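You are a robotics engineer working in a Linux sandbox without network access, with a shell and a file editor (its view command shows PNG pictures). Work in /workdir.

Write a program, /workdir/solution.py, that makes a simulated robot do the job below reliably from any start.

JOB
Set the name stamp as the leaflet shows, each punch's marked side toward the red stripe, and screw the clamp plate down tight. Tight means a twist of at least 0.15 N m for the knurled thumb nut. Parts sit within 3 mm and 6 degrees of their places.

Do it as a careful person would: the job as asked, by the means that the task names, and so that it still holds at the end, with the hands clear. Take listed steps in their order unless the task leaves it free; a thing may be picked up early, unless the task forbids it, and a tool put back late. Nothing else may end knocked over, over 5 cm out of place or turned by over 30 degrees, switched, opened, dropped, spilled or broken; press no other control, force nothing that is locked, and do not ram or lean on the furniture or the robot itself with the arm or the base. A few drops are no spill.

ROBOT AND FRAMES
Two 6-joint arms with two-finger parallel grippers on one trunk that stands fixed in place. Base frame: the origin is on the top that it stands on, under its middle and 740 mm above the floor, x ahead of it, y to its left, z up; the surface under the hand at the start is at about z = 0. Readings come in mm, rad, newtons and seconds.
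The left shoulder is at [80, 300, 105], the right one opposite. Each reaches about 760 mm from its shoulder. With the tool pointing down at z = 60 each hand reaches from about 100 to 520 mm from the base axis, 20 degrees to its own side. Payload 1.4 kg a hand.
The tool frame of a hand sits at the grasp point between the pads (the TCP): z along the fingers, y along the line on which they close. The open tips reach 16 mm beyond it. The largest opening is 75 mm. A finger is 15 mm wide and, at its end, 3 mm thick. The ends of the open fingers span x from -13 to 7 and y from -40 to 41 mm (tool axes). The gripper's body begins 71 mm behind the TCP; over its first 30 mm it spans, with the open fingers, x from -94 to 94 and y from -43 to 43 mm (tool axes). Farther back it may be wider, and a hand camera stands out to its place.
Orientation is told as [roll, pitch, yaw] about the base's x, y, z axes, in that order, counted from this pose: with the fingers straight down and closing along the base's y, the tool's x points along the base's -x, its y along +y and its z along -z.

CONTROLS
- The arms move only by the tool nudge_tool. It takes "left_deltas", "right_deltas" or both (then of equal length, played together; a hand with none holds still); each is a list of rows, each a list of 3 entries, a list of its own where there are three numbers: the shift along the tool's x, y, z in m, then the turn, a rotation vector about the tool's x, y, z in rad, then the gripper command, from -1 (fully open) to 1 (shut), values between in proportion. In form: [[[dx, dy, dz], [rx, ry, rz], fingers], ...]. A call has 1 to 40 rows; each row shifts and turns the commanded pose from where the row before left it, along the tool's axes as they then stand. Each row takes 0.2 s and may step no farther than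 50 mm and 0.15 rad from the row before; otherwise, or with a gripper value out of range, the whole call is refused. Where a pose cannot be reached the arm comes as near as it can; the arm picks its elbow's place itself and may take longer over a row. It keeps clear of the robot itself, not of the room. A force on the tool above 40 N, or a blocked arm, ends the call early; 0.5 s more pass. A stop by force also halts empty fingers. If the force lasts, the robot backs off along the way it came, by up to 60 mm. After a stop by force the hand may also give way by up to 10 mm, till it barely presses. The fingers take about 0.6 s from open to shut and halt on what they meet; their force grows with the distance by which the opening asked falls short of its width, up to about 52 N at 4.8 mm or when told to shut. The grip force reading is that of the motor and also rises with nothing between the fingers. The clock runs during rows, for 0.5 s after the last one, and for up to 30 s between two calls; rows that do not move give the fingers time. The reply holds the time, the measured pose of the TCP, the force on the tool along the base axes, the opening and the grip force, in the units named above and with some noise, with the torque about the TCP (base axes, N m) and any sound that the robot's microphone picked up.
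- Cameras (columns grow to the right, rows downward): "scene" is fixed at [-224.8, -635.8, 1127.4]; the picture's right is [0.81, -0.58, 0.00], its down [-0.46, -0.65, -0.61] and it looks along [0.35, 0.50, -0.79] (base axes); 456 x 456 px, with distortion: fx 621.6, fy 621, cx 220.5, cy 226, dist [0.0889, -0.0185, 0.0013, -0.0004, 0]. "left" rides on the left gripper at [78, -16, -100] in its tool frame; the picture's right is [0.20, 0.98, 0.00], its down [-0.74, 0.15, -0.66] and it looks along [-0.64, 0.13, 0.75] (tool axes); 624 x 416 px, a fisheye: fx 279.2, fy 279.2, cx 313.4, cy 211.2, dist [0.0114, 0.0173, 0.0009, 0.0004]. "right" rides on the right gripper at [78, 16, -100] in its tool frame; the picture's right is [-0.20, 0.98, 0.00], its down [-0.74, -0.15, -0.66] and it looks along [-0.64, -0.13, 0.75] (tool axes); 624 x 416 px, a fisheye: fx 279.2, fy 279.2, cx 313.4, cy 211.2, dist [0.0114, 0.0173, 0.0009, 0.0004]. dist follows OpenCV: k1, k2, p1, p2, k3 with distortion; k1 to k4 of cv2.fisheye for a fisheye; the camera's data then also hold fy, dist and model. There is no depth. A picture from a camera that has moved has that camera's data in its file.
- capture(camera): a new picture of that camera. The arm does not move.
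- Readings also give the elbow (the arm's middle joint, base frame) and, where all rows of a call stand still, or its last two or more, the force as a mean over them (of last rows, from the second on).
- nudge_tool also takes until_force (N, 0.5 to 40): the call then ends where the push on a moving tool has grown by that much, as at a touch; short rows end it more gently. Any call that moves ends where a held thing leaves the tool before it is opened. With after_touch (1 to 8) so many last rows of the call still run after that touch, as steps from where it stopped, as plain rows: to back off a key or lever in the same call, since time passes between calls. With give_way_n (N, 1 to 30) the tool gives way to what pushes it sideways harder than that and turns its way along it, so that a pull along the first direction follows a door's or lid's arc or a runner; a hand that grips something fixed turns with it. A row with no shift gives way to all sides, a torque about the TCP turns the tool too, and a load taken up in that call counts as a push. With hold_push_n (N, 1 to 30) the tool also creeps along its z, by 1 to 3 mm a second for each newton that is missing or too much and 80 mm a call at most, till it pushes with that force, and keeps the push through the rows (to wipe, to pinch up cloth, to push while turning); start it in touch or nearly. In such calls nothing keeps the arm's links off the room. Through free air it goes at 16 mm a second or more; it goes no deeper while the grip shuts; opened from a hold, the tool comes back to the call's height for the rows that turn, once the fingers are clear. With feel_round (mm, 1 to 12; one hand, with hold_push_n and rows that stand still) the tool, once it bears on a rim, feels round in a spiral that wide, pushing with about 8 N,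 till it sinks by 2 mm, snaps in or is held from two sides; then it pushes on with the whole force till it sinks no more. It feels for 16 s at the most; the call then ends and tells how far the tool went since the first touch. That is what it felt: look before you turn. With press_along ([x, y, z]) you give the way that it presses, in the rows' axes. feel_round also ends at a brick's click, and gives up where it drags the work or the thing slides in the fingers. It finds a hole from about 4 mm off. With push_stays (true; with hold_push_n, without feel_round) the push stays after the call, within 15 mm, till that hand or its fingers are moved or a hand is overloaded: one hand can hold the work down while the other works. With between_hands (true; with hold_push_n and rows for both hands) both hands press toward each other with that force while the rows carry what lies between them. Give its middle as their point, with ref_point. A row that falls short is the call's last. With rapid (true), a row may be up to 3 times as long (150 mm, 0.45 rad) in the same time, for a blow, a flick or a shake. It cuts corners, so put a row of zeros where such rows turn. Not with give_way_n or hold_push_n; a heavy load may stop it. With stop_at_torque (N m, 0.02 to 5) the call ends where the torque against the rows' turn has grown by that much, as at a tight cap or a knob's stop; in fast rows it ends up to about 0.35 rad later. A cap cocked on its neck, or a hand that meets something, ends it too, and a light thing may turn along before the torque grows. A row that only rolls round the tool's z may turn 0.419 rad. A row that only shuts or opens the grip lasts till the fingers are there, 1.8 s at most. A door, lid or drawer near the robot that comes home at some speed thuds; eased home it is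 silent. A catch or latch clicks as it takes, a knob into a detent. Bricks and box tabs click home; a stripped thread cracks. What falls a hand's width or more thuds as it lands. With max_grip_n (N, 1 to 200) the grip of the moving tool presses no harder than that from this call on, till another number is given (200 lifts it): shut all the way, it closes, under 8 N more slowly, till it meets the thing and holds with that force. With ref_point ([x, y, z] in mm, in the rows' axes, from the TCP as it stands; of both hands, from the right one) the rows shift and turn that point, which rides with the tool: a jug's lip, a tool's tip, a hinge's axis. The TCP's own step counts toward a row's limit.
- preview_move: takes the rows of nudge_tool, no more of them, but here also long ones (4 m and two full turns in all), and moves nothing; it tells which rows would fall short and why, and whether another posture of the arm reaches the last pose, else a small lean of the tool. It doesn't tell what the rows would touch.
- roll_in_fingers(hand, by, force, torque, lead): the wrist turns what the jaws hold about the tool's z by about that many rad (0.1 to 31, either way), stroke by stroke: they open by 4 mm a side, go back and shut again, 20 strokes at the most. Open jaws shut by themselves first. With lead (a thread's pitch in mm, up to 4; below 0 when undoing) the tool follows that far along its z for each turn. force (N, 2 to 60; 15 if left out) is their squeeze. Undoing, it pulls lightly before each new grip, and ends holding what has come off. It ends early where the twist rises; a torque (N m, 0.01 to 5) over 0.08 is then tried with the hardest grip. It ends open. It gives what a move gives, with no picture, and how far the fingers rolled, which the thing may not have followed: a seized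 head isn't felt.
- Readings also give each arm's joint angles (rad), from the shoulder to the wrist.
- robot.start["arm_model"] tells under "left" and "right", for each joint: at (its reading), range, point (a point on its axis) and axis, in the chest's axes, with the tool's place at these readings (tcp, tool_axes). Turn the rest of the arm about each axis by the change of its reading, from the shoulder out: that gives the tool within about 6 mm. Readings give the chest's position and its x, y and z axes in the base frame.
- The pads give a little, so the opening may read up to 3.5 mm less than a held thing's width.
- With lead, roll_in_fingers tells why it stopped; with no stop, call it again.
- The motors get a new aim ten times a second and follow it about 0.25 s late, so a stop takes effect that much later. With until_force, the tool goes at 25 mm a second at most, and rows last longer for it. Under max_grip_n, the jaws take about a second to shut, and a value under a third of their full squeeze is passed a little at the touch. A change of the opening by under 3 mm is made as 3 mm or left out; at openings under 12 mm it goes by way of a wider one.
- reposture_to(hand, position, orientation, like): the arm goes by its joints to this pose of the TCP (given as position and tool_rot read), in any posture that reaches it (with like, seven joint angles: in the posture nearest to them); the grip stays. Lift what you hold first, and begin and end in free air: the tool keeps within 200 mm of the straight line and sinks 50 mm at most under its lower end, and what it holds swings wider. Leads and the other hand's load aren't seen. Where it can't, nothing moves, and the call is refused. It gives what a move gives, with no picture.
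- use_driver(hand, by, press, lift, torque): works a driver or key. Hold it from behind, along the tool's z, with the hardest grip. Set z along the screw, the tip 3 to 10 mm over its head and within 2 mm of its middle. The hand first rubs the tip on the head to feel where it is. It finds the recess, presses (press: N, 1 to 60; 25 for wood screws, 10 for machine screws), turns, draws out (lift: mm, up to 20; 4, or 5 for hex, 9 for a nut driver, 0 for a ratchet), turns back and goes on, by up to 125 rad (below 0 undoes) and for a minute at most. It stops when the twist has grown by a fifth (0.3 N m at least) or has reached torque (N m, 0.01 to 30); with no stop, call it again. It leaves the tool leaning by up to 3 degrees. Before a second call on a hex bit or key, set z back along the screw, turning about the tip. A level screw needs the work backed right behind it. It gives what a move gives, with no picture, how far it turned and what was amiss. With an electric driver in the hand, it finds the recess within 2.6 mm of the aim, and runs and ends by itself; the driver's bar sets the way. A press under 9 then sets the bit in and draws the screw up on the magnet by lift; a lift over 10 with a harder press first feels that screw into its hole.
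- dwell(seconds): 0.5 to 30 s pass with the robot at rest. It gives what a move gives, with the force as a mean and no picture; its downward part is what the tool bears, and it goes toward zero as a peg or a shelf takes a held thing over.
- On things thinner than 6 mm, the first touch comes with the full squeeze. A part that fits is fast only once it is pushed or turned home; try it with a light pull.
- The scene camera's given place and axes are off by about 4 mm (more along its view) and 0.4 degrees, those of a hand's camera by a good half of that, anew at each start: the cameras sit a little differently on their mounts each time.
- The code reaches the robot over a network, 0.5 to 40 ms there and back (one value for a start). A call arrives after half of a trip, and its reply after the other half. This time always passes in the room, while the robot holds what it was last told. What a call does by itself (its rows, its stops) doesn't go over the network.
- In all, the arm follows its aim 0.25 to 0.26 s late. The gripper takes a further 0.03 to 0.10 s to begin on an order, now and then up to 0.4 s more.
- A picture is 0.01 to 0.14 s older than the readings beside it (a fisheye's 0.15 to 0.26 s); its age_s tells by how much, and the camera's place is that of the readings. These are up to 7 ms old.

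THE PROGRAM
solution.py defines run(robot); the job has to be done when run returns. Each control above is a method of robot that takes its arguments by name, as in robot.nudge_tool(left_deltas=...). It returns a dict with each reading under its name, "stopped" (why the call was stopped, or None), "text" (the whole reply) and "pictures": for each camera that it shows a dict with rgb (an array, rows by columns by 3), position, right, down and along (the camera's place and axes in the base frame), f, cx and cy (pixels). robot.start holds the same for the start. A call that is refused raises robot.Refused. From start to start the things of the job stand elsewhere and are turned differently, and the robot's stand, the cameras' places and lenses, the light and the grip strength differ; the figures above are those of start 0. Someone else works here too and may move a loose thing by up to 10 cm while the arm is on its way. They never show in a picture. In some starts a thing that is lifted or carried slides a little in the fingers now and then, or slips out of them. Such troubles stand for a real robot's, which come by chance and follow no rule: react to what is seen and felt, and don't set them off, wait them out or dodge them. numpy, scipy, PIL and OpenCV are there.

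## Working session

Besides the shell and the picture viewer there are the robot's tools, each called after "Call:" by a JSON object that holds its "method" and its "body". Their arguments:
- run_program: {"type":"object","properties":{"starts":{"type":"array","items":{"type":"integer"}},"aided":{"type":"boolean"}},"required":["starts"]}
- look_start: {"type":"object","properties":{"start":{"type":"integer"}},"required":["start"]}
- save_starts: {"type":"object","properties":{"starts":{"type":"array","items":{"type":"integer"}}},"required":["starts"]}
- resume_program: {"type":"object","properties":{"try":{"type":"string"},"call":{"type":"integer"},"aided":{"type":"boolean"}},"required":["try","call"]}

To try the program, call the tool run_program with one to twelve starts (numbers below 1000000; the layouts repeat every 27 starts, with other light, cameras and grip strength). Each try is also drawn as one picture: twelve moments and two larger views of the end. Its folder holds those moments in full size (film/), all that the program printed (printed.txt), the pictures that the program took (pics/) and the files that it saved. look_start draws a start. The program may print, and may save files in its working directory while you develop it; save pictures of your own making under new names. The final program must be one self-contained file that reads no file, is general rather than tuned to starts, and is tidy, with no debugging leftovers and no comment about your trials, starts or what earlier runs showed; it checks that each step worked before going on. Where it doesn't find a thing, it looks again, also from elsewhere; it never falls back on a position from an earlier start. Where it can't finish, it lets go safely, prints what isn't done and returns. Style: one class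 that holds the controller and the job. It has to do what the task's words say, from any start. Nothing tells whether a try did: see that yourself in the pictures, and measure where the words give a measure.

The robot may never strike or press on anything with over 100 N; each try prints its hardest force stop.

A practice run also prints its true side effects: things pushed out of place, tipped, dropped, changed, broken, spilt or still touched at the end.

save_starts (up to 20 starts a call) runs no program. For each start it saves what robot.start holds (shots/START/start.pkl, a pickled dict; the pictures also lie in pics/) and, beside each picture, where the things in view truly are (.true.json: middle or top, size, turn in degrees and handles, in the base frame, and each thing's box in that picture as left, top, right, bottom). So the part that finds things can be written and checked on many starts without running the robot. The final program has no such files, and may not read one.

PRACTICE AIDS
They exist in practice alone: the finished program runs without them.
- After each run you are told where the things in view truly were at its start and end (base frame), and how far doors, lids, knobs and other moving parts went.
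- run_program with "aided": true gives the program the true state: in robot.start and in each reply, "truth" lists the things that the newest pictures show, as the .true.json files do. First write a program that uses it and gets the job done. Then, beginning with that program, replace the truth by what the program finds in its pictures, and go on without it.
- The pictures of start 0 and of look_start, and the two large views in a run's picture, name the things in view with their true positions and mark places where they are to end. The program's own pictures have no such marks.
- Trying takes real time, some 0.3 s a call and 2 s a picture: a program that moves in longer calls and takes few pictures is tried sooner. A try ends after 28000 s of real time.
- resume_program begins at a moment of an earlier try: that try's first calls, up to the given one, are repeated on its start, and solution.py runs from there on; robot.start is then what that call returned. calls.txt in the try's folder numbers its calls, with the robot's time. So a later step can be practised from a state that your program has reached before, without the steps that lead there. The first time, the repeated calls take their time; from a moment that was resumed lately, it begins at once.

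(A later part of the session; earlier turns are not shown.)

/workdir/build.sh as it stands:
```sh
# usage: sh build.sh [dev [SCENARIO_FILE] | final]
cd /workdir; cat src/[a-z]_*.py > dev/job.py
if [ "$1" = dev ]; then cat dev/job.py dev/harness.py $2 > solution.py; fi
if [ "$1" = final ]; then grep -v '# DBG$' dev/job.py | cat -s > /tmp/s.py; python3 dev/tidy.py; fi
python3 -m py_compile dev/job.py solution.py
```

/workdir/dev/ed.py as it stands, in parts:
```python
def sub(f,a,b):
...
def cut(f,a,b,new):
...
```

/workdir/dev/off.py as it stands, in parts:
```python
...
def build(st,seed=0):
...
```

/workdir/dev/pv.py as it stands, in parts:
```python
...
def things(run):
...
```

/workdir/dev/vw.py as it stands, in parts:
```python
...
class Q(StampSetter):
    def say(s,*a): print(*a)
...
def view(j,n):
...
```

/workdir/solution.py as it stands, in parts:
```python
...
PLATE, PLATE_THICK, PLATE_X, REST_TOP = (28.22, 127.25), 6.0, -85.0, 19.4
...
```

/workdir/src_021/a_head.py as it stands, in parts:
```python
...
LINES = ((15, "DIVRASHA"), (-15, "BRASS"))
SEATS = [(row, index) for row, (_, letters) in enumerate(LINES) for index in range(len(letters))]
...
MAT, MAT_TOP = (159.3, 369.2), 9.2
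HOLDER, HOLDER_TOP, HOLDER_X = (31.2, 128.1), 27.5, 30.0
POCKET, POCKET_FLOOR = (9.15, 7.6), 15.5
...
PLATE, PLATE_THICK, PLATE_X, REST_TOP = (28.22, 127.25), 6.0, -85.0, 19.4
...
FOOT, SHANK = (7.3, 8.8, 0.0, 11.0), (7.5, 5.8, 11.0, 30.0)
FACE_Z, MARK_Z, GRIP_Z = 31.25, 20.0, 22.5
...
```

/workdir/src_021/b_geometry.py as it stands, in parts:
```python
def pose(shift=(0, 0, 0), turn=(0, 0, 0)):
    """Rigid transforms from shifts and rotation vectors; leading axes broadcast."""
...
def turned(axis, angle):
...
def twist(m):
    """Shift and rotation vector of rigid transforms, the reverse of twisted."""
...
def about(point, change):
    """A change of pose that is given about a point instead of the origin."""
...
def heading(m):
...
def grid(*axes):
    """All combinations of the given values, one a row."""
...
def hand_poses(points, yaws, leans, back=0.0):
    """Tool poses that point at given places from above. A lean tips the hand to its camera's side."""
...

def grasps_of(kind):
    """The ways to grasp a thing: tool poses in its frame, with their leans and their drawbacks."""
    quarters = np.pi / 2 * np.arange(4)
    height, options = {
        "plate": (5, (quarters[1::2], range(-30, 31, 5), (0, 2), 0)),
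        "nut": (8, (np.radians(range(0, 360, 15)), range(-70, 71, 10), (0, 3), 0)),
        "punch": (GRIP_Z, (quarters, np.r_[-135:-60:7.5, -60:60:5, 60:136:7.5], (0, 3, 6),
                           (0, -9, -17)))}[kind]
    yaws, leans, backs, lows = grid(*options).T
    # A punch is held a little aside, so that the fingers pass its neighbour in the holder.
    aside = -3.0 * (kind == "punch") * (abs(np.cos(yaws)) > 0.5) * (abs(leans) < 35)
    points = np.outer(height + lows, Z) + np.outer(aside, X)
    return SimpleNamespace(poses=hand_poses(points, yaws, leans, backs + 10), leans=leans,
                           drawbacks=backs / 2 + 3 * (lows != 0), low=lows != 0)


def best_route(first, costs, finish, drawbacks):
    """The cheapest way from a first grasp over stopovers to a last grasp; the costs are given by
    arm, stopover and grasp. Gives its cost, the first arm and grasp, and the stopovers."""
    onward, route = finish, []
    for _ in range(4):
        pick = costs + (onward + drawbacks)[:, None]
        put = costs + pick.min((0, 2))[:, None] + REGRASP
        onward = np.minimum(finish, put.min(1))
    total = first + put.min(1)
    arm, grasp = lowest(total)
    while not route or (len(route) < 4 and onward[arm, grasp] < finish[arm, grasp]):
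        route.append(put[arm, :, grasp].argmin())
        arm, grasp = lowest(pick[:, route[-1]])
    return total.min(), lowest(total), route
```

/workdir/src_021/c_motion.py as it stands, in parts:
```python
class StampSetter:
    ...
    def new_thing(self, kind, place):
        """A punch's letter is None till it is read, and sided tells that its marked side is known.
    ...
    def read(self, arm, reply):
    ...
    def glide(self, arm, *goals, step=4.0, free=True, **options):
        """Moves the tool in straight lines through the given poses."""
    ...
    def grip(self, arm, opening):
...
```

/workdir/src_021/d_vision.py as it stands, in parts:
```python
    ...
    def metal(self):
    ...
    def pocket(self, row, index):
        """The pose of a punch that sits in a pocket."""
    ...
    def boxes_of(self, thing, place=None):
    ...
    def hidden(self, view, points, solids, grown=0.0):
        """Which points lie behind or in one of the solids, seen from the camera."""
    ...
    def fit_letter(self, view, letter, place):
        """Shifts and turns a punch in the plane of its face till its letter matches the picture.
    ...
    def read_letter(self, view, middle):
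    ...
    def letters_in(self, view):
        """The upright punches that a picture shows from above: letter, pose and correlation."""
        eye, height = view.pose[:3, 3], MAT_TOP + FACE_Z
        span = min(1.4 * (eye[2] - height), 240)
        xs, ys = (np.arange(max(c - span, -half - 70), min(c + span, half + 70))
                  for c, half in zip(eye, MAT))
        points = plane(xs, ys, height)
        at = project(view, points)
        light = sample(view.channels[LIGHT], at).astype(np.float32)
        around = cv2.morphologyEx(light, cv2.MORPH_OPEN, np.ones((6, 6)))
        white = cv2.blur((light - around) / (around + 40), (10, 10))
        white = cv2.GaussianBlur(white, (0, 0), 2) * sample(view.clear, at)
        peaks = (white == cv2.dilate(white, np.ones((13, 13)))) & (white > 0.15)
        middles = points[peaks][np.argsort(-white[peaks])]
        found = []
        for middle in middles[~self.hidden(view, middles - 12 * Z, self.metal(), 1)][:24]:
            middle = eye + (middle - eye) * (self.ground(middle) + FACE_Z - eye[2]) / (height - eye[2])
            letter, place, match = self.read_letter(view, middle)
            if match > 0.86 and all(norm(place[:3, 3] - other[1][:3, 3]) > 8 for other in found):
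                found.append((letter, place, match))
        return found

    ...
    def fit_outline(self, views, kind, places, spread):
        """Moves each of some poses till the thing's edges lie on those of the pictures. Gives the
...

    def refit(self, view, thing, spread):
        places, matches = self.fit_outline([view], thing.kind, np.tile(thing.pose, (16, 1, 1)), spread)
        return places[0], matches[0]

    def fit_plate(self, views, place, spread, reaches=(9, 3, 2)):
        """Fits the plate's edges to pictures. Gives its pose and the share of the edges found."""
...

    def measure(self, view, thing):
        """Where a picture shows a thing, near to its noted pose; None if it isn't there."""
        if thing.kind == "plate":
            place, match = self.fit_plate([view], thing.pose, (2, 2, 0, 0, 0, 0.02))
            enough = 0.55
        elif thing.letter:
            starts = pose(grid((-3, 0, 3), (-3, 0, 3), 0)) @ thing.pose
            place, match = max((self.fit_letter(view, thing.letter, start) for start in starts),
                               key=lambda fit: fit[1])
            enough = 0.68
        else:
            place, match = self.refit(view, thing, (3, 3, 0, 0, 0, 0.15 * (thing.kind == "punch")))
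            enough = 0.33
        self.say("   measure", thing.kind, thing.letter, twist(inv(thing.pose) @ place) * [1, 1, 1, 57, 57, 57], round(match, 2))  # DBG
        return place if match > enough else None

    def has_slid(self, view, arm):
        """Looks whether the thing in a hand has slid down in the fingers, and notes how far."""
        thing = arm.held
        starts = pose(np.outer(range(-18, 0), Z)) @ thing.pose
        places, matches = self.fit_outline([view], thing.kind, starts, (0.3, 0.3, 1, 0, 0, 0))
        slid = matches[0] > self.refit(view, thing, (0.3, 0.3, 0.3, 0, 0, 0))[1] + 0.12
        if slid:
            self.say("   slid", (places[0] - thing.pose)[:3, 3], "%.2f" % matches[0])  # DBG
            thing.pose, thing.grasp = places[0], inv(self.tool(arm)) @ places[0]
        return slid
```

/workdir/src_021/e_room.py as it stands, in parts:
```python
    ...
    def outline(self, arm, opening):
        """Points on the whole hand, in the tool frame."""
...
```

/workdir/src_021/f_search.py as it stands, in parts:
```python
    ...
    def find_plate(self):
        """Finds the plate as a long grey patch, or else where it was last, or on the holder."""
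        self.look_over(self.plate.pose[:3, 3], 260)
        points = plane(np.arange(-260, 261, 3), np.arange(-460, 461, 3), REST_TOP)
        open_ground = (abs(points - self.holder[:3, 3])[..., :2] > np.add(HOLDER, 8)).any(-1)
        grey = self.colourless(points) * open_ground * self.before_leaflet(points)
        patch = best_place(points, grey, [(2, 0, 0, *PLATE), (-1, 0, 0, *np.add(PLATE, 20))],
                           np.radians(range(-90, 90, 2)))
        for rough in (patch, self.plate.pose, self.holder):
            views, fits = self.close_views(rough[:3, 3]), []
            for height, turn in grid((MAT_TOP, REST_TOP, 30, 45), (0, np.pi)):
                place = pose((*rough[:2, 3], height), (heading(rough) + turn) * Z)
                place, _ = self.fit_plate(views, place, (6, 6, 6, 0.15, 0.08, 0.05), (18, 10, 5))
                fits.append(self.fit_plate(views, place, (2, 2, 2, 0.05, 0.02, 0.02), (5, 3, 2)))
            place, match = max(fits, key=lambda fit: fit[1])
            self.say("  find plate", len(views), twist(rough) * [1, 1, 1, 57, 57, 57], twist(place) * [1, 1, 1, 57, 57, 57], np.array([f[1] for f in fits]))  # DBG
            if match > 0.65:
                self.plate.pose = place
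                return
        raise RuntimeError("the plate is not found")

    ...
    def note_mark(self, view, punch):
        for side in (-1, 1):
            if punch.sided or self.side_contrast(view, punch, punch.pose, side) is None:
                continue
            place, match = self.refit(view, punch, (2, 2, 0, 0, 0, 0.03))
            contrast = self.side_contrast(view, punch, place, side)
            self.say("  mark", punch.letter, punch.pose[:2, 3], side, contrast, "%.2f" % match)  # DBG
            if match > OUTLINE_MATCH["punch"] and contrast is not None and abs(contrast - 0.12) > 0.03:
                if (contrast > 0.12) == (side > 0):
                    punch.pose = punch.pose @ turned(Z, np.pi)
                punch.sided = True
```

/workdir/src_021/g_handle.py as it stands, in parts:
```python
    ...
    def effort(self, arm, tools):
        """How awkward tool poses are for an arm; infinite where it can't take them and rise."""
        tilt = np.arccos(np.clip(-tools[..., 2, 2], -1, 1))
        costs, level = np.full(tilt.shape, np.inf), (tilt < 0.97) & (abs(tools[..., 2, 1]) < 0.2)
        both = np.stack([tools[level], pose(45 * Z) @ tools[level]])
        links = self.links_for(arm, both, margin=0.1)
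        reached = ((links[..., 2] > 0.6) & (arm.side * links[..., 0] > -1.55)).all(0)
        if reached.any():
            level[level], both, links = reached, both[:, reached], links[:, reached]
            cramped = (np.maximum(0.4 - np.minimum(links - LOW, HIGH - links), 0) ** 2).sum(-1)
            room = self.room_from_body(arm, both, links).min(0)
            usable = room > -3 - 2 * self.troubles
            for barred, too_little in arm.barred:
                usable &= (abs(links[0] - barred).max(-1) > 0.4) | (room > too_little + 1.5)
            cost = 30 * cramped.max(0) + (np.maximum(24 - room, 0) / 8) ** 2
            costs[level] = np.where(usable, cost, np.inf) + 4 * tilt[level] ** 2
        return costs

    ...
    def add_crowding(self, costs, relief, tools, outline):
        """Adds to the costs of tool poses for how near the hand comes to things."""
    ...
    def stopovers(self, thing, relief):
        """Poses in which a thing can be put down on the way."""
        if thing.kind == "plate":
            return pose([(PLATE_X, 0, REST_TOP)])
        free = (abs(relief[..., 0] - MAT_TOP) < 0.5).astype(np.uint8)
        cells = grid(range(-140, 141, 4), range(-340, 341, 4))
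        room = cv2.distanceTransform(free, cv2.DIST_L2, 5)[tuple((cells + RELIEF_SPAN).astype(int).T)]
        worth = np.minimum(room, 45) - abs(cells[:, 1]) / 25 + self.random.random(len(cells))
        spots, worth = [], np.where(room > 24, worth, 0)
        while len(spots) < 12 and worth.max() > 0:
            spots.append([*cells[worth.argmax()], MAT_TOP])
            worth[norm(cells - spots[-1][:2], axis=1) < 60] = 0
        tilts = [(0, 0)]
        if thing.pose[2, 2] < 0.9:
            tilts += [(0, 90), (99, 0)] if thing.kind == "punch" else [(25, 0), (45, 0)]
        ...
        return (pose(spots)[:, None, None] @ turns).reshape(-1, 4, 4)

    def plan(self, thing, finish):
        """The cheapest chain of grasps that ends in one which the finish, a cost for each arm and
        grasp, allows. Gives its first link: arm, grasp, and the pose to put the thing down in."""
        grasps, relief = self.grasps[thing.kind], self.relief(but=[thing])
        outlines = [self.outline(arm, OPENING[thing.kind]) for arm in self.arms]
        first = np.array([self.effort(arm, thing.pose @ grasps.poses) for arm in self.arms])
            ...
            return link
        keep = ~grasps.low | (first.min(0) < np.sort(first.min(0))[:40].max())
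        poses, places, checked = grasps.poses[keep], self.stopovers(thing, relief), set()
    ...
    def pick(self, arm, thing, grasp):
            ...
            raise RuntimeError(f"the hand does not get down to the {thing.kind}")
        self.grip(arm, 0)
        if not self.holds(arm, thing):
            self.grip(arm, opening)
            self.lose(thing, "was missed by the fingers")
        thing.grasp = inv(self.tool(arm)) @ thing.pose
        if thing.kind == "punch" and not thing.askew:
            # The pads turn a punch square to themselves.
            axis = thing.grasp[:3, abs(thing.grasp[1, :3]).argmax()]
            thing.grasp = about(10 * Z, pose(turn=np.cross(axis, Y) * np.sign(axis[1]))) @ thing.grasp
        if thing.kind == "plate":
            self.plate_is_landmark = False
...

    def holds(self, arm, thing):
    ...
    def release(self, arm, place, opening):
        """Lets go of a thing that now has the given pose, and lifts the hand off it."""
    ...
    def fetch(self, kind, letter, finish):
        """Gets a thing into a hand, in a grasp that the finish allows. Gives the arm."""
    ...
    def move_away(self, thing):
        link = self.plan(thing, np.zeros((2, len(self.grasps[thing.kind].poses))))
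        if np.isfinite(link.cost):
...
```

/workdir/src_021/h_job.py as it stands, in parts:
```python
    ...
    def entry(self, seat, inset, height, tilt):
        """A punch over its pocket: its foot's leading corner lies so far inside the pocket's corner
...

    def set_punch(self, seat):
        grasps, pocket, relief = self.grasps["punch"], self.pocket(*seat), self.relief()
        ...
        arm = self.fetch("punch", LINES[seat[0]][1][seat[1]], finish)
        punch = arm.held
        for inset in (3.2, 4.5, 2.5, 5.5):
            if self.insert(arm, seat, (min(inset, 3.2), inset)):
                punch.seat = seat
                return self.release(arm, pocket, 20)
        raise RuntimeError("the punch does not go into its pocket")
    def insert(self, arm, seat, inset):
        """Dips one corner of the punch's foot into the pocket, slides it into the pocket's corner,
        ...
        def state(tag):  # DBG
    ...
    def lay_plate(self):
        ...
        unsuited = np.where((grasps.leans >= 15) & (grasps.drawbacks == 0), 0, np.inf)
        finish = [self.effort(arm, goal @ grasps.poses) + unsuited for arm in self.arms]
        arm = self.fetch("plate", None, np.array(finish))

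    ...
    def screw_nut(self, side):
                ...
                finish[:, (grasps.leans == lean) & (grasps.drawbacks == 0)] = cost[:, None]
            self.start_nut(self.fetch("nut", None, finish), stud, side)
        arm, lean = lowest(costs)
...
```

```bash
cd /workdir && python3 - <<'E'
import sys; sys.path.insert(0,'dev')
from ed import *
V,S,G,J,B='d_vision.py','f_search.py','g_handle.py','h_job.py','b_geometry.py'
cut(V,'''        found = []
        for middle in middles[~self.hidden''','''            if match > 0.86''','''        seated = [solid for thing in self.things if thing.seat for solid in self.boxes_of(thing)]
        known = self.hidden(view, middles, seated, 1) | self.hidden(view, middles - 12 * Z, self.metal(), 1)
        found = []
        for middle in middles[~known][:24]:
            ground = float(self.ground(middle))
            floors = (ground, POCKET_FLOOR) if ground == HOLDER_TOP else (ground,)
            faces = (eye + (middle - eye) * (floor + FACE_Z - eye[2]) / (height - eye[2]) for floor in floors)
            letter, place, match = max((self.read_letter(view, face) for face in faces), key=lambda read: read[2])
''')
# measure
cut(V,'''    def measure(self''','''    def has_slid''','''    def measure(self, view, thing):
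        """Where a picture shows a thing, near to its noted pose; None if it isn't there."""
        if thing.kind == "plate":
            place, match = self.fit_plate([view], thing.pose, (2, 2, 0, 0, 0, 0.02))
            if match < 0.8:
                place, match = self.fit_plate([view], thing.pose, (3, 3, 3, 0.03, 0.1, 0.02), (14, 7, 3, 2))
            there = match > 0.55
        elif thing.letter:
            starts = pose(grid((-3, 0, 3), (-3, 0, 3), 0)) @ thing.pose
            place, match = max((self.fit_letter(view, thing.letter, start) for start in starts),
                               key=lambda fit: fit[1])
            there = match > 0.68 or (match > 0.5 and self.refit(view, "punch", place, (1, 1, 0, 0, 0, 0.03))[1] > 0.4)
        else:
            place, match = self.refit(view, thing.kind, thing.pose, (3, 3, 0, 0, 0, 0.15 * (thing.kind == "punch")))
            there = match > 0.33
        self.say("   measure", thing.kind, thing.letter, twist(inv(thing.pose) @ place) * [1, 1, 1, 57, 57, 57], round(match, 2))  # DBG
        return place if there else None

''')
sub(V,'''    def refit(self, view, thing, spread):
        places, matches = self.fit_outline([view], thing.kind, np.tile(thing.pose, (16, 1, 1)), spread)''','''    def refit(self, view, kind, place, spread):
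        places, matches = self.fit_outline([view], kind, np.tile(place, (16, 1, 1)), spread)''')
sub(V,"self.refit(view, thing, (0.3,","self.refit(view, thing.kind, thing.pose, (0.3,")
sub(S,"self.refit(view, punch, (2, 2,",'self.refit(view, "punch", punch.pose, (2, 2,')
# find_plate
sub(S,'''            for height, turn in grid((MAT_TOP, REST_TOP, 30, 45), (0, np.pi)):
                place = pose((*rough[:2, 3], height), (heading(rough) + turn) * Z)
''','''            for height, turn, tilt in grid((MAT_TOP, REST_TOP, 30, 45), (0, np.pi), (-0.35, 0, 0.35)):
                place = pose((*rough[:2, 3], height), (heading(rough) + turn) * Z) @ turned(Y, tilt)
''')
E
python3 - <<'E'
import sys; sys.path.insert(0,'/workdir/dev')
import os; os.chdir('/workdir'); os.system('sh build.sh')
from vw import *
import glob
for run,call,ns in (('021_start1',130,range(131,148)),('021_start23',284,range(285,296)),('021_start23',410,range(411,420)),('021_start23',124,range(125,134)),('021_start23',190,range(191,200))):
    fs=sorted(glob.glob(f'runs/{run}/ck_*')); k=[i for i,f in enumerate(fs) if f.endswith(f'_{call}.pkl')][0]
    j=state(run,k)
    seated=[t for t in j.things if t.seat]
    for n in ns:
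        if n in j.rec:
            v=view(j,n)
            a=[(l,p[:3,3].round().tolist(),round(m,2)) for l,p,m in j.letters_in(v) if abs(p[0,3]-30)<35 and abs(p[1,3])<130]
            keep=j.things; j.things=[t for t in keep if not t.seat]
            b=[(l,p[:3,3].round().tolist(),round(m,2)) for l,p,m in j.letters_in(v) if abs(p[0,3]-30)<35 and abs(p[1,3])<130]
            j.things=keep
            print(run,n,a,'|',b)
E
```

```text
021_start1 133 [] | [('D', [45.0, -67.0, 15.0], np.float64(0.97)), ('I', [45.0, -48.0, 15.0], np.float64(0.97))]
021_start1 135 [] | []
021_start1 137 [] | []
021_start1 139 [] | []
021_start1 141 [('I', [26.0, 38.0, 16.0], np.float64(0.86))] | [('I', [26.0, 38.0, 16.0], np.float64(0.86))]
021_start1 143 [] | [('D', [45.0, -67.0, 16.0], np.float64(0.97))]
021_start1 145 [] | []
021_start1 147 [('I', [-0.0, -11.0, 16.0], np.float64(0.86))] | [('D', [45.0, -67.0, 16.0], np.float64(0.94)), ('I', [45.0, -48.0, 16.0], np.float64(0.95)), ('I', [-0.0, -11.0, 16.0], np.float64(0.86))]
021_start23 287 [] | [('D', [45.0, -66.0, 16.0], np.float64(0.96)), ('R', [45.0, -9.0, 16.0], np.float64(0.98)), ('V', [44.0, -28.0, 16.0], np.float64(0.98)), ('I', [45.0, -48.0, 16.0], np.float64(0.98)), ('A', [45.0, 10.0, 16.0], np.float64(0.99))]
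021_start23 289 [] | [('R', [45.0, -9.0, 16.0], np.float64(0.97)), ('I', [45.0, -47.0, 16.0], np.float64(0.98)), ('V', [45.0, -28.0, 16.0], np.float64(0.97)), ('D', [45.0, -66.0, 16.0], np.float64(0.96))]
021_start23 291 [] | [('R', [45.0, -10.0, 16.0], np.float64(0.94))]
021_start23 293 [] | [('I', [45.0, -47.0, 16.0], np.float64(0.95)), ('V', [44.0, -28.0, 16.0], np.float64(0.96)), ('R', [45.0, -9.0, 16.0], np.float64(0.94))]
021_start23 295 [] | [('R', [45.0, -10.0, 16.0], np.float64(0.96))]
021_start23 413 [] | [('R', [45.0, -10.0, 16.0], np.float64(0.96)), ('D', [45.0, -66.0, 16.0], np.float64(0.96)), ('S', [45.0, 29.0, 16.0], np.float64(0.96)), ('A', [45.0, 10.0, 16.0], np.float64(0.97)), ('I', [45.0, -48.0, 16.0], np.float64(0.95))]
021_start23 415 [] | [('S', [45.0, 29.0, 16.0], np.float64(0.96))]
021_start23 417 [] | [('R', [45.0, -10.0, 16.0], np.float64(0.96)), ('D', [45.0, -66.0, 16.0], np.float64(0.97)), ('V', [45.0, -28.0, 16.0], np.float64(0.96)), ('I', [45.0, -48.0, 16.0], np.float64(0.96))]
021_start23 419 [] | []
021_start23 127 [] | [('D', [45.0, -66.0, 16.0], np.float64(0.98))]
021_start23 129 [('V', [17.0, -60.0, 16.0], np.float64(0.97))] | [('D', [45.0, -66.0, 16.0], np.float64(0.95)), ('I', [45.0, -48.0, 16.0], np.float64(0.96)), ('V', [17.0, -60.0, 16.0], np.float64(0.97))]
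021_start23 131 [('V', [12.0, -64.0, 16.0], np.float64(0.93))] | [('V', [12.0, -64.0, 16.0], np.float64(0.93))]
021_start23 133 [('V', [19.0, -56.0, 16.0], np.float64(0.96))] | [('D', [45.0, -66.0, 16.0], np.float64(0.96)), ('I', [45.0, -48.0, 16.0], np.float64(0.97)), ('V', [19.0, -56.0, 16.0], np.float64(0.96))]
021_start23 193 [('R', [22.0, 63.0, 28.0], np.float64(0.96))] | [('R', [22.0, 63.0, 28.0], np.float64(0.96)), ('I', [45.0, -48.0, 16.0], np.float64(0.93)), ('V', [45.0, -28.0, 16.0], np.float64(0.9)), ('D', [46.0, -67.0, 16.0], np.float64(0.91))]
021_start23 195 [('R', [22.0, 63.0, 28.0], np.float64(0.98))] | [('R', [22.0, 63.0, 28.0], np.float64(0.98)), ('V', [45.0, -28.0, 16.0], np.float64(0.96)), ('D', [46.0, -67.0, 16.0], np.float64(0.89)), ('I', [45.0, -48.0, 16.0], np.float64(0.96))]
021_start23 197 [] | [('D', [45.0, -66.0, 16.0], np.float64(0.94)), ('I', [45.0, -48.0, 16.0], np.float64(0.96)), ('A', [44.0, -28.0, 16.0], np.float64(0.92))]
021_start23 199 [('R', [22.0, 63.0, 28.0], np.float64(0.94))] | [('R', [22.0, 63.0, 28.0], np.float64(0.94)), ('V', [48.0, -68.0, 16.0], np.float64(0.92))]
```

```bash
cd /workdir && python3 - <<'E'
import sys; sys.path.insert(0,'dev')
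from ed import *
V,S,G,J,B='d_vision.py','f_search.py','g_handle.py','h_job.py','b_geometry.py'
cut(V,'''        seated = [solid for''','''            if match > 0.86''','''        seated = [solid for thing in self.things if thing.seat for solid in self.boxes_of(thing)]
        known = self.hidden(view, middles, seated, 1) | self.hidden(view, middles - 12 * Z, self.metal(), 1)
        pockets, found = np.array([self.pocket(*seat)[:2, 3] for seat in SEATS]), []
        for middle in middles[~known][:24]:
            sunk, standing = (eye + (middle - eye) * (floor + FACE_Z - eye[2]) / (height - eye[2])
                              for floor in (POCKET_FLOOR, self.ground(middle)))
            in_pocket = norm(pockets - sunk[:2], axis=1).min() < 4
            letter, place, match = self.read_letter(view, sunk if in_pocket else standing)
''')
E
python3 - <<'E'
import sys; sys.path.insert(0,'/workdir/dev')
import os; os.chdir('/workdir'); os.system('sh build.sh')
from vw import *
import glob
for run,call,ns in (('021_start1',130,range(131,148)),('021_start23',284,range(285,296)),('021_start23',124,range(125,134)),('021_start23',190,range(191,200))):
    fs=sorted(glob.glob(f'runs/{run}/ck_*')); k=[i for i,f in enumerate(fs) if f.endswith(f'_{call}.pkl')][0]
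    j=state(run,k)
    seated=[t for t in j.things if t.seat]
    for n in ns:
        if n in j.rec:
            v=view(j,n)
            a=[(l,p[:3,3].round().tolist(),round(float(m),2)) for l,p,m in j.letters_in(v) if abs(p[0,3]-30)<35 and abs(p[1,3])<130]
            keep=j.things; j.things=[t for t in keep if not t.seat]
            b=[(l,p[:3,3].round().tolist(),round(float(m),2)) for l,p,m in j.letters_in(v) if abs(p[0,3]-30)<35 and abs(p[1,3])<130]
            j.things=keep
            print(run,n,a,'|',b)
E
```

```text
021_start1 133 [] | [('D', [45.0, -67.0, 15.0], 0.97), ('I', [45.0, -48.0, 15.0], 0.97)]
021_start1 135 [] | []
021_start1 137 [] | []
021_start1 139 [] | []
021_start1 141 [] | []
021_start1 143 [] | [('D', [45.0, -67.0, 16.0], 0.97)]
021_start1 145 [] | []
021_start1 147 [] | [('D', [45.0, -67.0, 16.0], 0.94), ('I', [45.0, -48.0, 16.0], 0.95)]
021_start23 287 [] | [('D', [45.0, -66.0, 16.0], 0.96), ('R', [45.0, -9.0, 16.0], 0.98), ('V', [44.0, -28.0, 16.0], 0.98), ('I', [45.0, -48.0, 16.0], 0.98), ('A', [45.0, 10.0, 16.0], 0.99)]
021_start23 289 [] | [('R', [45.0, -9.0, 16.0], 0.97), ('I', [45.0, -47.0, 16.0], 0.98), ('V', [45.0, -28.0, 16.0], 0.97), ('D', [45.0, -66.0, 16.0], 0.96)]
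021_start23 291 [] | [('R', [45.0, -10.0, 16.0], 0.94)]
021_start23 293 [] | [('I', [45.0, -47.0, 16.0], 0.95), ('V', [44.0, -28.0, 16.0], 0.96), ('R', [45.0, -9.0, 16.0], 0.94)]
021_start23 295 [] | [('R', [45.0, -10.0, 16.0], 0.96)]
021_start23 127 [] | [('D', [45.0, -66.0, 16.0], 0.98)]
021_start23 129 [('V', [15.0, -63.0, 28.0], 0.94)] | [('D', [45.0, -66.0, 16.0], 0.95), ('I', [45.0, -48.0, 16.0], 0.96), ('V', [15.0, -63.0, 28.0], 0.94)]
021_start23 131 [('V', [15.0, -62.0, 28.0], 0.88)] | [('V', [15.0, -62.0, 28.0], 0.88)]
021_start23 133 [('V', [15.0, -63.0, 27.0], 0.96)] | [('D', [45.0, -66.0, 16.0], 0.96), ('I', [45.0, -48.0, 16.0], 0.97), ('V', [15.0, -63.0, 27.0], 0.96)]
021_start23 193 [('R', [22.0, 63.0, 28.0], 0.96)] | [('R', [22.0, 63.0, 28.0], 0.96), ('I', [45.0, -48.0, 16.0], 0.93), ('V', [45.0, -28.0, 16.0], 0.9), ('D', [46.0, -67.0, 16.0], 0.91)]
021_start23 195 [('R', [22.0, 63.0, 28.0], 0.98)] | [('R', [22.0, 63.0, 28.0], 0.98), ('V', [45.0, -28.0, 16.0], 0.96), ('D', [46.0, -67.0, 16.0], 0.89), ('I', [45.0, -48.0, 16.0], 0.96)]
021_start23 197 [] | [('D', [45.0, -66.0, 16.0], 0.94), ('I', [45.0, -48.0, 16.0], 0.96), ('A', [44.0, -28.0, 16.0], 0.92)]
021_start23 199 [('R', [22.0, 63.0, 28.0], 0.94)] | [('R', [22.0, 63.0, 28.0], 0.94), ('V', [48.0, -68.0, 16.0], 0.92)]
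```

```bash
cd /workdir && python3 - <<'E'
import sys; sys.path.insert(0,'dev')
from ed import *
V,S,G,J,B='d_vision.py','f_search.py','g_handle.py','h_job.py','b_geometry.py'
cut(B,'def grasps_of(kind):','def best_route','''def grasps_of(kind):
    """The ways to grasp a thing: tool poses in its frame, with their leans and their drawbacks.
    Those that are not plain serve only to bring it to a better place."""
    quarters = np.pi / 2 * np.arange(4)
    height, options = {
        "plate": (5, (quarters[1::2], range(-30, 31, 5), (0, 2), 0, (0, -65, 65), (0, -0.2, 0.2))),
        "nut": (8, (np.radians(range(0, 360, 15)), range(-70, 71, 10), (0, 3), 0, 0, 0)),
        "punch": (GRIP_Z, (quarters, np.r_[-135:-60:7.5, -60:60:5, 60:136:7.5], (0, 3, 6),
                           (0, -9, -17), 0, 0))}[kind]
    yaws, leans, backs, lows, alongs, skews = grid(*options).T
    # A punch is held a little aside, so that the fingers pass its neighbour in the holder.
    aside = -3.0 * (kind == "punch") * (abs(np.cos(yaws)) > 0.5) * (abs(leans) < 35)
    points = np.column_stack([aside, alongs, height + lows])
    poses = about(points, turned(Y, skews)) @ hand_poses(points, yaws, leans, backs + 10)
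    oddities = np.count_nonzero([lows, alongs, skews], axis=0)
    return SimpleNamespace(poses=poses, leans=leans, drawbacks=backs / 2 + 3 * oddities, plain=oddities == 0)


''')
sub(G,"keep = ~grasps.low | (first","keep = grasps.plain | (first")
sub(G,'''        costs, level = np.full(tilt.shape, np.inf), (tilt < 0.97) & (abs(tools[..., 2, 1]) < 0.2)
''','''        costs = np.full(tilt.shape, np.inf)
        level = (tilt < 0.97) & (abs(tools[..., 2, 1]) < min(0.2 + 0.1 * self.troubles, 0.5))
''')
sub(G,'''        """The cheapest chain of grasps that ends in one which the finish, a cost for each arm and
        grasp, allows. Gives its first link: arm, grasp, and the pose to put the thing down in."""
        grasps, relief = self.grasps[thing.kind], self.relief(but=[thing])
''','''        """The cheapest chain of grasps that ends in one which the finish allows; that makes a cost
        for each arm and grasp out of the height map. Gives the chain's first link: arm, grasp,
        and the pose to put the thing down in."""
        grasps, relief = self.grasps[thing.kind], self.relief(but=[thing])
        finish = finish(relief)
        if np.isinf(finish).all():
            raise RuntimeError(f"no hand gets to the place of the {thing.kind}")
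''')
sub(G,"link = self.plan(thing, np.zeros((2, len(self.grasps[thing.kind].poses))))","link = self.plan(thing, lambda relief: np.zeros((2, len(self.grasps[thing.kind].poses))))")
cut(J,'''    def set_punch''','''        punch = arm.held
        for inset''','''    def seating_costs(self, seat, relief):
        """For each arm and grasp, how poorly it can set a punch into a pocket."""
        grasps = self.grasps["punch"]
        suited = (abs(grasps.poses[:, 1, 1]) > 0.9) & (abs(grasps.leans - 15) <= 15) & (grasps.drawbacks < 2)
        tools = np.array([self.pocket(*seat), self.entry(seat, 3, 2.5, 1)])[:, None] @ grasps.poses
        finish = np.full((2, len(suited)), np.inf)
        for costs, arm in zip(finish, self.arms):
            costs[suited] = self.effort(arm, tools[:, suited]).max(0) + grasps.drawbacks[suited]
            self.add_crowding(costs, relief, tools[0], self.outline(arm, 11))
        return finish

    def set_punch(self, seat):
        arm = self.fetch("punch", LINES[seat[0]][1][seat[1]], partial(self.seating_costs, seat))
''')
sub(J,"return self.release(arm, pocket, 20)","return self.release(arm, self.pocket(*seat), 20)")
sub(J,'''        finish = [self.effort(arm, goal @ grasps.poses) + unsuited for arm in self.arms]
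        arm = self.fetch("plate", None, np.array(finish))''','''        finish = np.array([self.effort(arm, goal @ grasps.poses) + unsuited for arm in self.arms])
        arm = self.fetch("plate", None, lambda relief: finish)''')
sub(J,'self.fetch("nut", None, finish)','self.fetch("nut", None, lambda relief: finish)')
E
sh build.sh; grep -n "\.low\|finish" dev/off.py dev/sc1.py | head; python3 - <<'E'
import sys; sys.path.insert(0,'/workdir/dev')
from vw import *
import glob
for run,call in (('021_start12',272),('021_start16',183)):
    fs=sorted(glob.glob(f'runs/{run}/ck_*')); k=[i for i,f in enumerate(fs) if f.endswith(f'_{call}.pkl')][0]
    j=state(run,k); print(twist(j.plate.pose))
    grasps=j.grasps['plate']; goal=j.holder@pose(HOLDER_TOP*Z)
    for seated in (0,1):
      if seated:
        for seat in SEATS:
            t=j.new_thing('punch',j.pocket(*seat)); t.seat=seat; j.things.append(t)
      for tr in (0,1,2,3):
        j.troubles=tr
        unsuited = np.where((grasps.leans >= 15) & (grasps.drawbacks == 0), 0, np.inf)
        finish = np.array([j.effort(arm, goal @ grasps.poses) + unsuited for arm in j.arms])
        t=time.time(); l=j.plan(j.plate,lambda r:finish); print(seated,tr,l.grasp[:3,3],l.grasp[:3,1],time.time()-t)
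E
```

```text
dev/sc1.py:33:    def fetch(s, kind, letter, finish):
dev/sc1.py:34:        arm = super().fetch(kind, letter, finish)
[-9.42 -3.34 23.5   0.   -0.48 -0.01]
  plan plate [-9. -3.] inf direct left -30.0 0.0
0 0 [ 0.    5.   13.66] [-1.  0.  0.] 0.26848888397216797
  plan plate [-9. -3.] 24.8 right 5.0 4.0 -> [-85.   0.] [0. 0. 1.] 1 1
0 1 [ 2.37 -1.05 16.72] [-0.98  0.    0.2 ] 0.21167540550231934
  plan plate [-9. -3.] 24.9 right 5.0 4.0 -> [-85.   0.] [0. 0. 1.] 1 1
0 2 [ 2.37 -1.05 16.72] [-0.98  0.    0.2 ] 0.2071380615234375
  plan plate [-9. -3.] 27.2 left 15.0 4.0 -> [-85.   0.] [0. 0. 1.] 1 1
0 3 [ 2.3   3.11 16.36] [ 0.98 -0.   -0.2 ] 0.21886563301086426
  plan plate [-9. -3.] inf direct left -30.0 0.0
1 0 [ 0.    5.   13.66] [-1.  0.  0.] 0.15261220932006836
  plan plate [-9. -3.] 29.3 right 15.0 7.0 -> [-85.   0.] [0. 0. 1.] 1 1
1 1 [ 2.3  61.89 16.36] [-0.98  0.    0.2 ] 0.19271612167358398
  plan plate [-9. -3.] 30.7 left 15.0 7.0 -> [-85.   0.] [0. 0. 1.] 1 1
1 2 [  2.3  -61.89  16.36] [ 0.98 -0.   -0.2 ] 0.19248032569885254
  plan plate [-9. -3.] 29.7 left 10.0 7.0 -> [-85.   0.] [0. 0. 1.] 1 1
1 3 [  2.35 -62.92  16.58] [ 0.98 -0.   -0.2 ] 0.23024272918701172
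[-13.36 -33.38  21.28   0.    -0.45   0.  ]
  plan plate [-13. -33.] inf direct left -30.0 0.0
0 0 [ 0.    5.   13.66] [-1.  0.  0.] 0.9523622989654541
  plan plate [-13. -33.] 25.2 left 0.0 4.0 -> [-85.   0.] [0. 0. 1.] 1 1
0 1 [ 2.38  0.   16.76] [ 0.98 -0.   -0.2 ] 0.34201550483703613
  plan plate [-13. -33.] 27.1 left 5.0 4.0 -> [-85.   0.] [0. 0. 1.] 1 1
0 2 [ 2.37  1.05 16.72] [ 0.98 -0.   -0.2 ] 0.17853546142578125
  plan plate [-13. -33.] 25.7 left 10.0 4.0 -> [-85.   0.] [0. 0. 1.] 1 1
0 3 [ 2.35  2.08 16.58] [ 0.98 -0.   -0.2 ] 0.22053980827331543
  plan plate [-13. -33.] inf direct left -30.0 0.0
1 0 [ 0.    5.   13.66] [-1.  0.  0.] 0.15486407279968262
  plan plate [-13. -33.] inf direct left -30.0 0.0
1 1 [ 0.    5.   13.66] [-1.  0.  0.] 0.16741061210632324
  plan plate [-13. -33.] inf direct left -30.0 0.0
1 2 [ 0.    5.   13.66] [-1.  0.  0.] 0.1696774959564209
  plan plate [-13. -33.] inf direct left -30.0 0.0
1 3 [ 0.    5.   13.66] [-1.  0.  0.] 0.19846105575561523
```

```bash
cd /workdir && python3 - <<'E'
import sys; sys.path.insert(0,'dev')
from ed import *
V,S,G,J,B='d_vision.py','f_search.py','g_handle.py','h_job.py','b_geometry.py'
sub(B,'''        "plate": (5, (quarters[1::2], range(-30, 31, 5), (0, 2), 0, (0, -65, 65), (0, -0.2, 0.2))),''','''        "plate": (5, (quarters[1::2], range(-30, 31, 5), (0, 2), 0, (0, -65, 65, -90, 90),
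                      (0, -0.2, 0.2))),''')
sub(B,"drawbacks=backs / 2 + 3 * oddities, plain=oddities == 0)","plain=oddities == 0,\n                           drawbacks=backs / 2 + 3 * oddities + abs(alongs) / 20)")
sub(G,'''        self.grip(arm, 0)
        if not self.holds(arm, thing):
            self.grip(arm, opening)
''','''        self.grip(arm, 0)
        if thing.letter and not thing.askew and arm.gap > 2 * FOOT[1] - 2:
            # The fingers have caught the foot, so the punch stands higher than it seemed.
            self.grip(arm, opening)
            thing.pose = pose(3 * Z) @ thing.pose
            self.glide(arm, thing.pose @ grasp, step=1.5)
            self.grip(arm, 0)
        if not self.holds(arm, thing):
            self.grip(arm, opening)
''')
E
sh build.sh; grep -h "holds" runs/0{19,20,21}_*/log.txt | awk '{printf "%.0f\n", $4}' | sort -n | uniq -c;  python3 - <<'E'
import sys; sys.path.insert(0,'/workdir/dev')
from vw import *
import glob
for run,call in (('021_start16',183),):
    fs=sorted(glob.glob(f'runs/{run}/ck_*')); k=[i for i,f in enumerate(fs) if f.endswith(f'_{call}.pkl')][0]
    j=state(run,k); print(twist(j.plate.pose))
    grasps=j.grasps['plate']; goal=j.holder@pose(HOLDER_TOP*Z)
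    for seat in SEATS:
            t=j.new_thing('punch',j.pocket(*seat)); t.seat=seat; j.things.append(t)
    for tr in (0,1,2,3):
        j.troubles=tr
        unsuited = np.where((grasps.leans >= 15) & (grasps.drawbacks == 0), 0, np.inf)
        finish = np.array([j.effort(arm, goal @ grasps.poses) + unsuited for arm in j.arms])
        t=time.time(); l=j.plan(j.plate,lambda r:finish); print(tr,l.grasp[:3,3],l.grasp[:3,1],time.time()-t)
E
```

```text
    228 11
     75 14
     19 17
     95 24
     88 25
      8 30
      1 31
      1 33
     26 55
      2 56
[-13.36 -33.38  21.28   0.    -0.45   0.  ]
  plan plate [-13. -33.] inf direct left -30.0 0.0
0 [ 0.    5.   13.66] [-1.  0.  0.] 0.3809647560119629
  plan plate [-13. -33.] inf direct left 1
1 [ 0.    5.   13.66] [-1.  0.  0.] 0.36701107025146484
  plan plate [-13. -33.] inf direct left 1
2 [ 0.    5.   13.66] [-1.  0.  0.] 0.17412781715393066
  plan plate [-13. -33.] inf direct left 1
3 [ 0.    5.   13.66] [-1.  0.  0.] 0.21541857719421387
```

```bash
cd /workdir && python3 - <<'E'
import sys; sys.path.insert(0,'dev')
from ed import *
V,S,G,J,B='d_vision.py','f_search.py','g_handle.py','h_job.py','b_geometry.py'
sub(G,"return pose([(PLATE_X, 0, REST_TOP)])","return pose(grid(PLATE_X, (0, -25, 25), REST_TOP))")
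E
sh build.sh; python3 - <<'E'
import sys; sys.path.insert(0,'/workdir/dev')
from vw import *
import glob
for run,call in (('021_start16',183),):
    fs=sorted(glob.glob(f'runs/{run}/ck_*')); k=[i for i,f in enumerate(fs) if f.endswith(f'_{call}.pkl')][0]
    j=state(run,k); print(twist(j.plate.pose))
    grasps=j.grasps['plate']; goal=j.holder@pose(HOLDER_TOP*Z)
    for seat in SEATS:
            t=j.new_thing('punch',j.pocket(*seat)); t.seat=seat; j.things.append(t)
    for tr in (0,1,2,3):
        j.troubles=tr
        unsuited = np.where((grasps.leans >= 15) & (grasps.drawbacks == 0), 0, np.inf)
        finish = np.array([j.effort(arm, goal @ grasps.poses) + unsuited for arm in j.arms])
        t=time.time(); l=j.plan(j.plate,lambda r:finish); print(tr,l.grasp[:3,3],l.grasp[:3,1],time.time()-t)
E
sh build.sh dev; tail -3 solution.py; free -m; nproc; df -h /workdir | tail -1
```

```text
[-13.36 -33.38  21.28   0.    -0.45   0.  ]
  plan plate [-13. -33.] inf direct left -30.0 0.0
0 [ 0.    5.   13.66] [-1.  0.  0.] 0.22467422485351562
  plan plate [-13. -33.] 38.4 right 10.0 11.5 -> [-85. -25.] [0. 0. 1.] 1 3
1 [  2.35 -92.08  16.58] [-0.98  0.    0.2 ] 0.18343806266784668
  plan plate [-13. -33.] 41.4 right 10.0 11.5 -> [-85. -25.] [0. 0. 1.] 1 3
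2 [  2.35 -92.08  16.58] [-0.98  0.    0.2 ] 0.22201204299926758
  plan plate [-13. -33.] 43.4 right 10.0 11.5 -> [-85. -25.] [0. 0. 1.] 1 3
3 [  2.35 -92.08  16.58] [-0.98  0.    0.2 ] 0.24741864204406738


Scenario, LIMIT, RESUME = Dev, 2700, None
               total        used        free      shared  buff/cache   available
Mem:            3984         381        3470          13         366        3603
Swap:              0           0           0
2
/dev/vda        252G  7.2G   74G   9% /
```

```bash
cd /workdir && sed -i 's/Scenario, LIMIT, RESUME = Dev, 2700, None/Scenario, LIMIT, RESUME = Dev, 3800, None/' dev/harness.py && sh build.sh dev && tail -1 solution.py && cp solution.py dev/sol_022.py
```

```text
Scenario, LIMIT, RESUME = Dev, 3800, None
```

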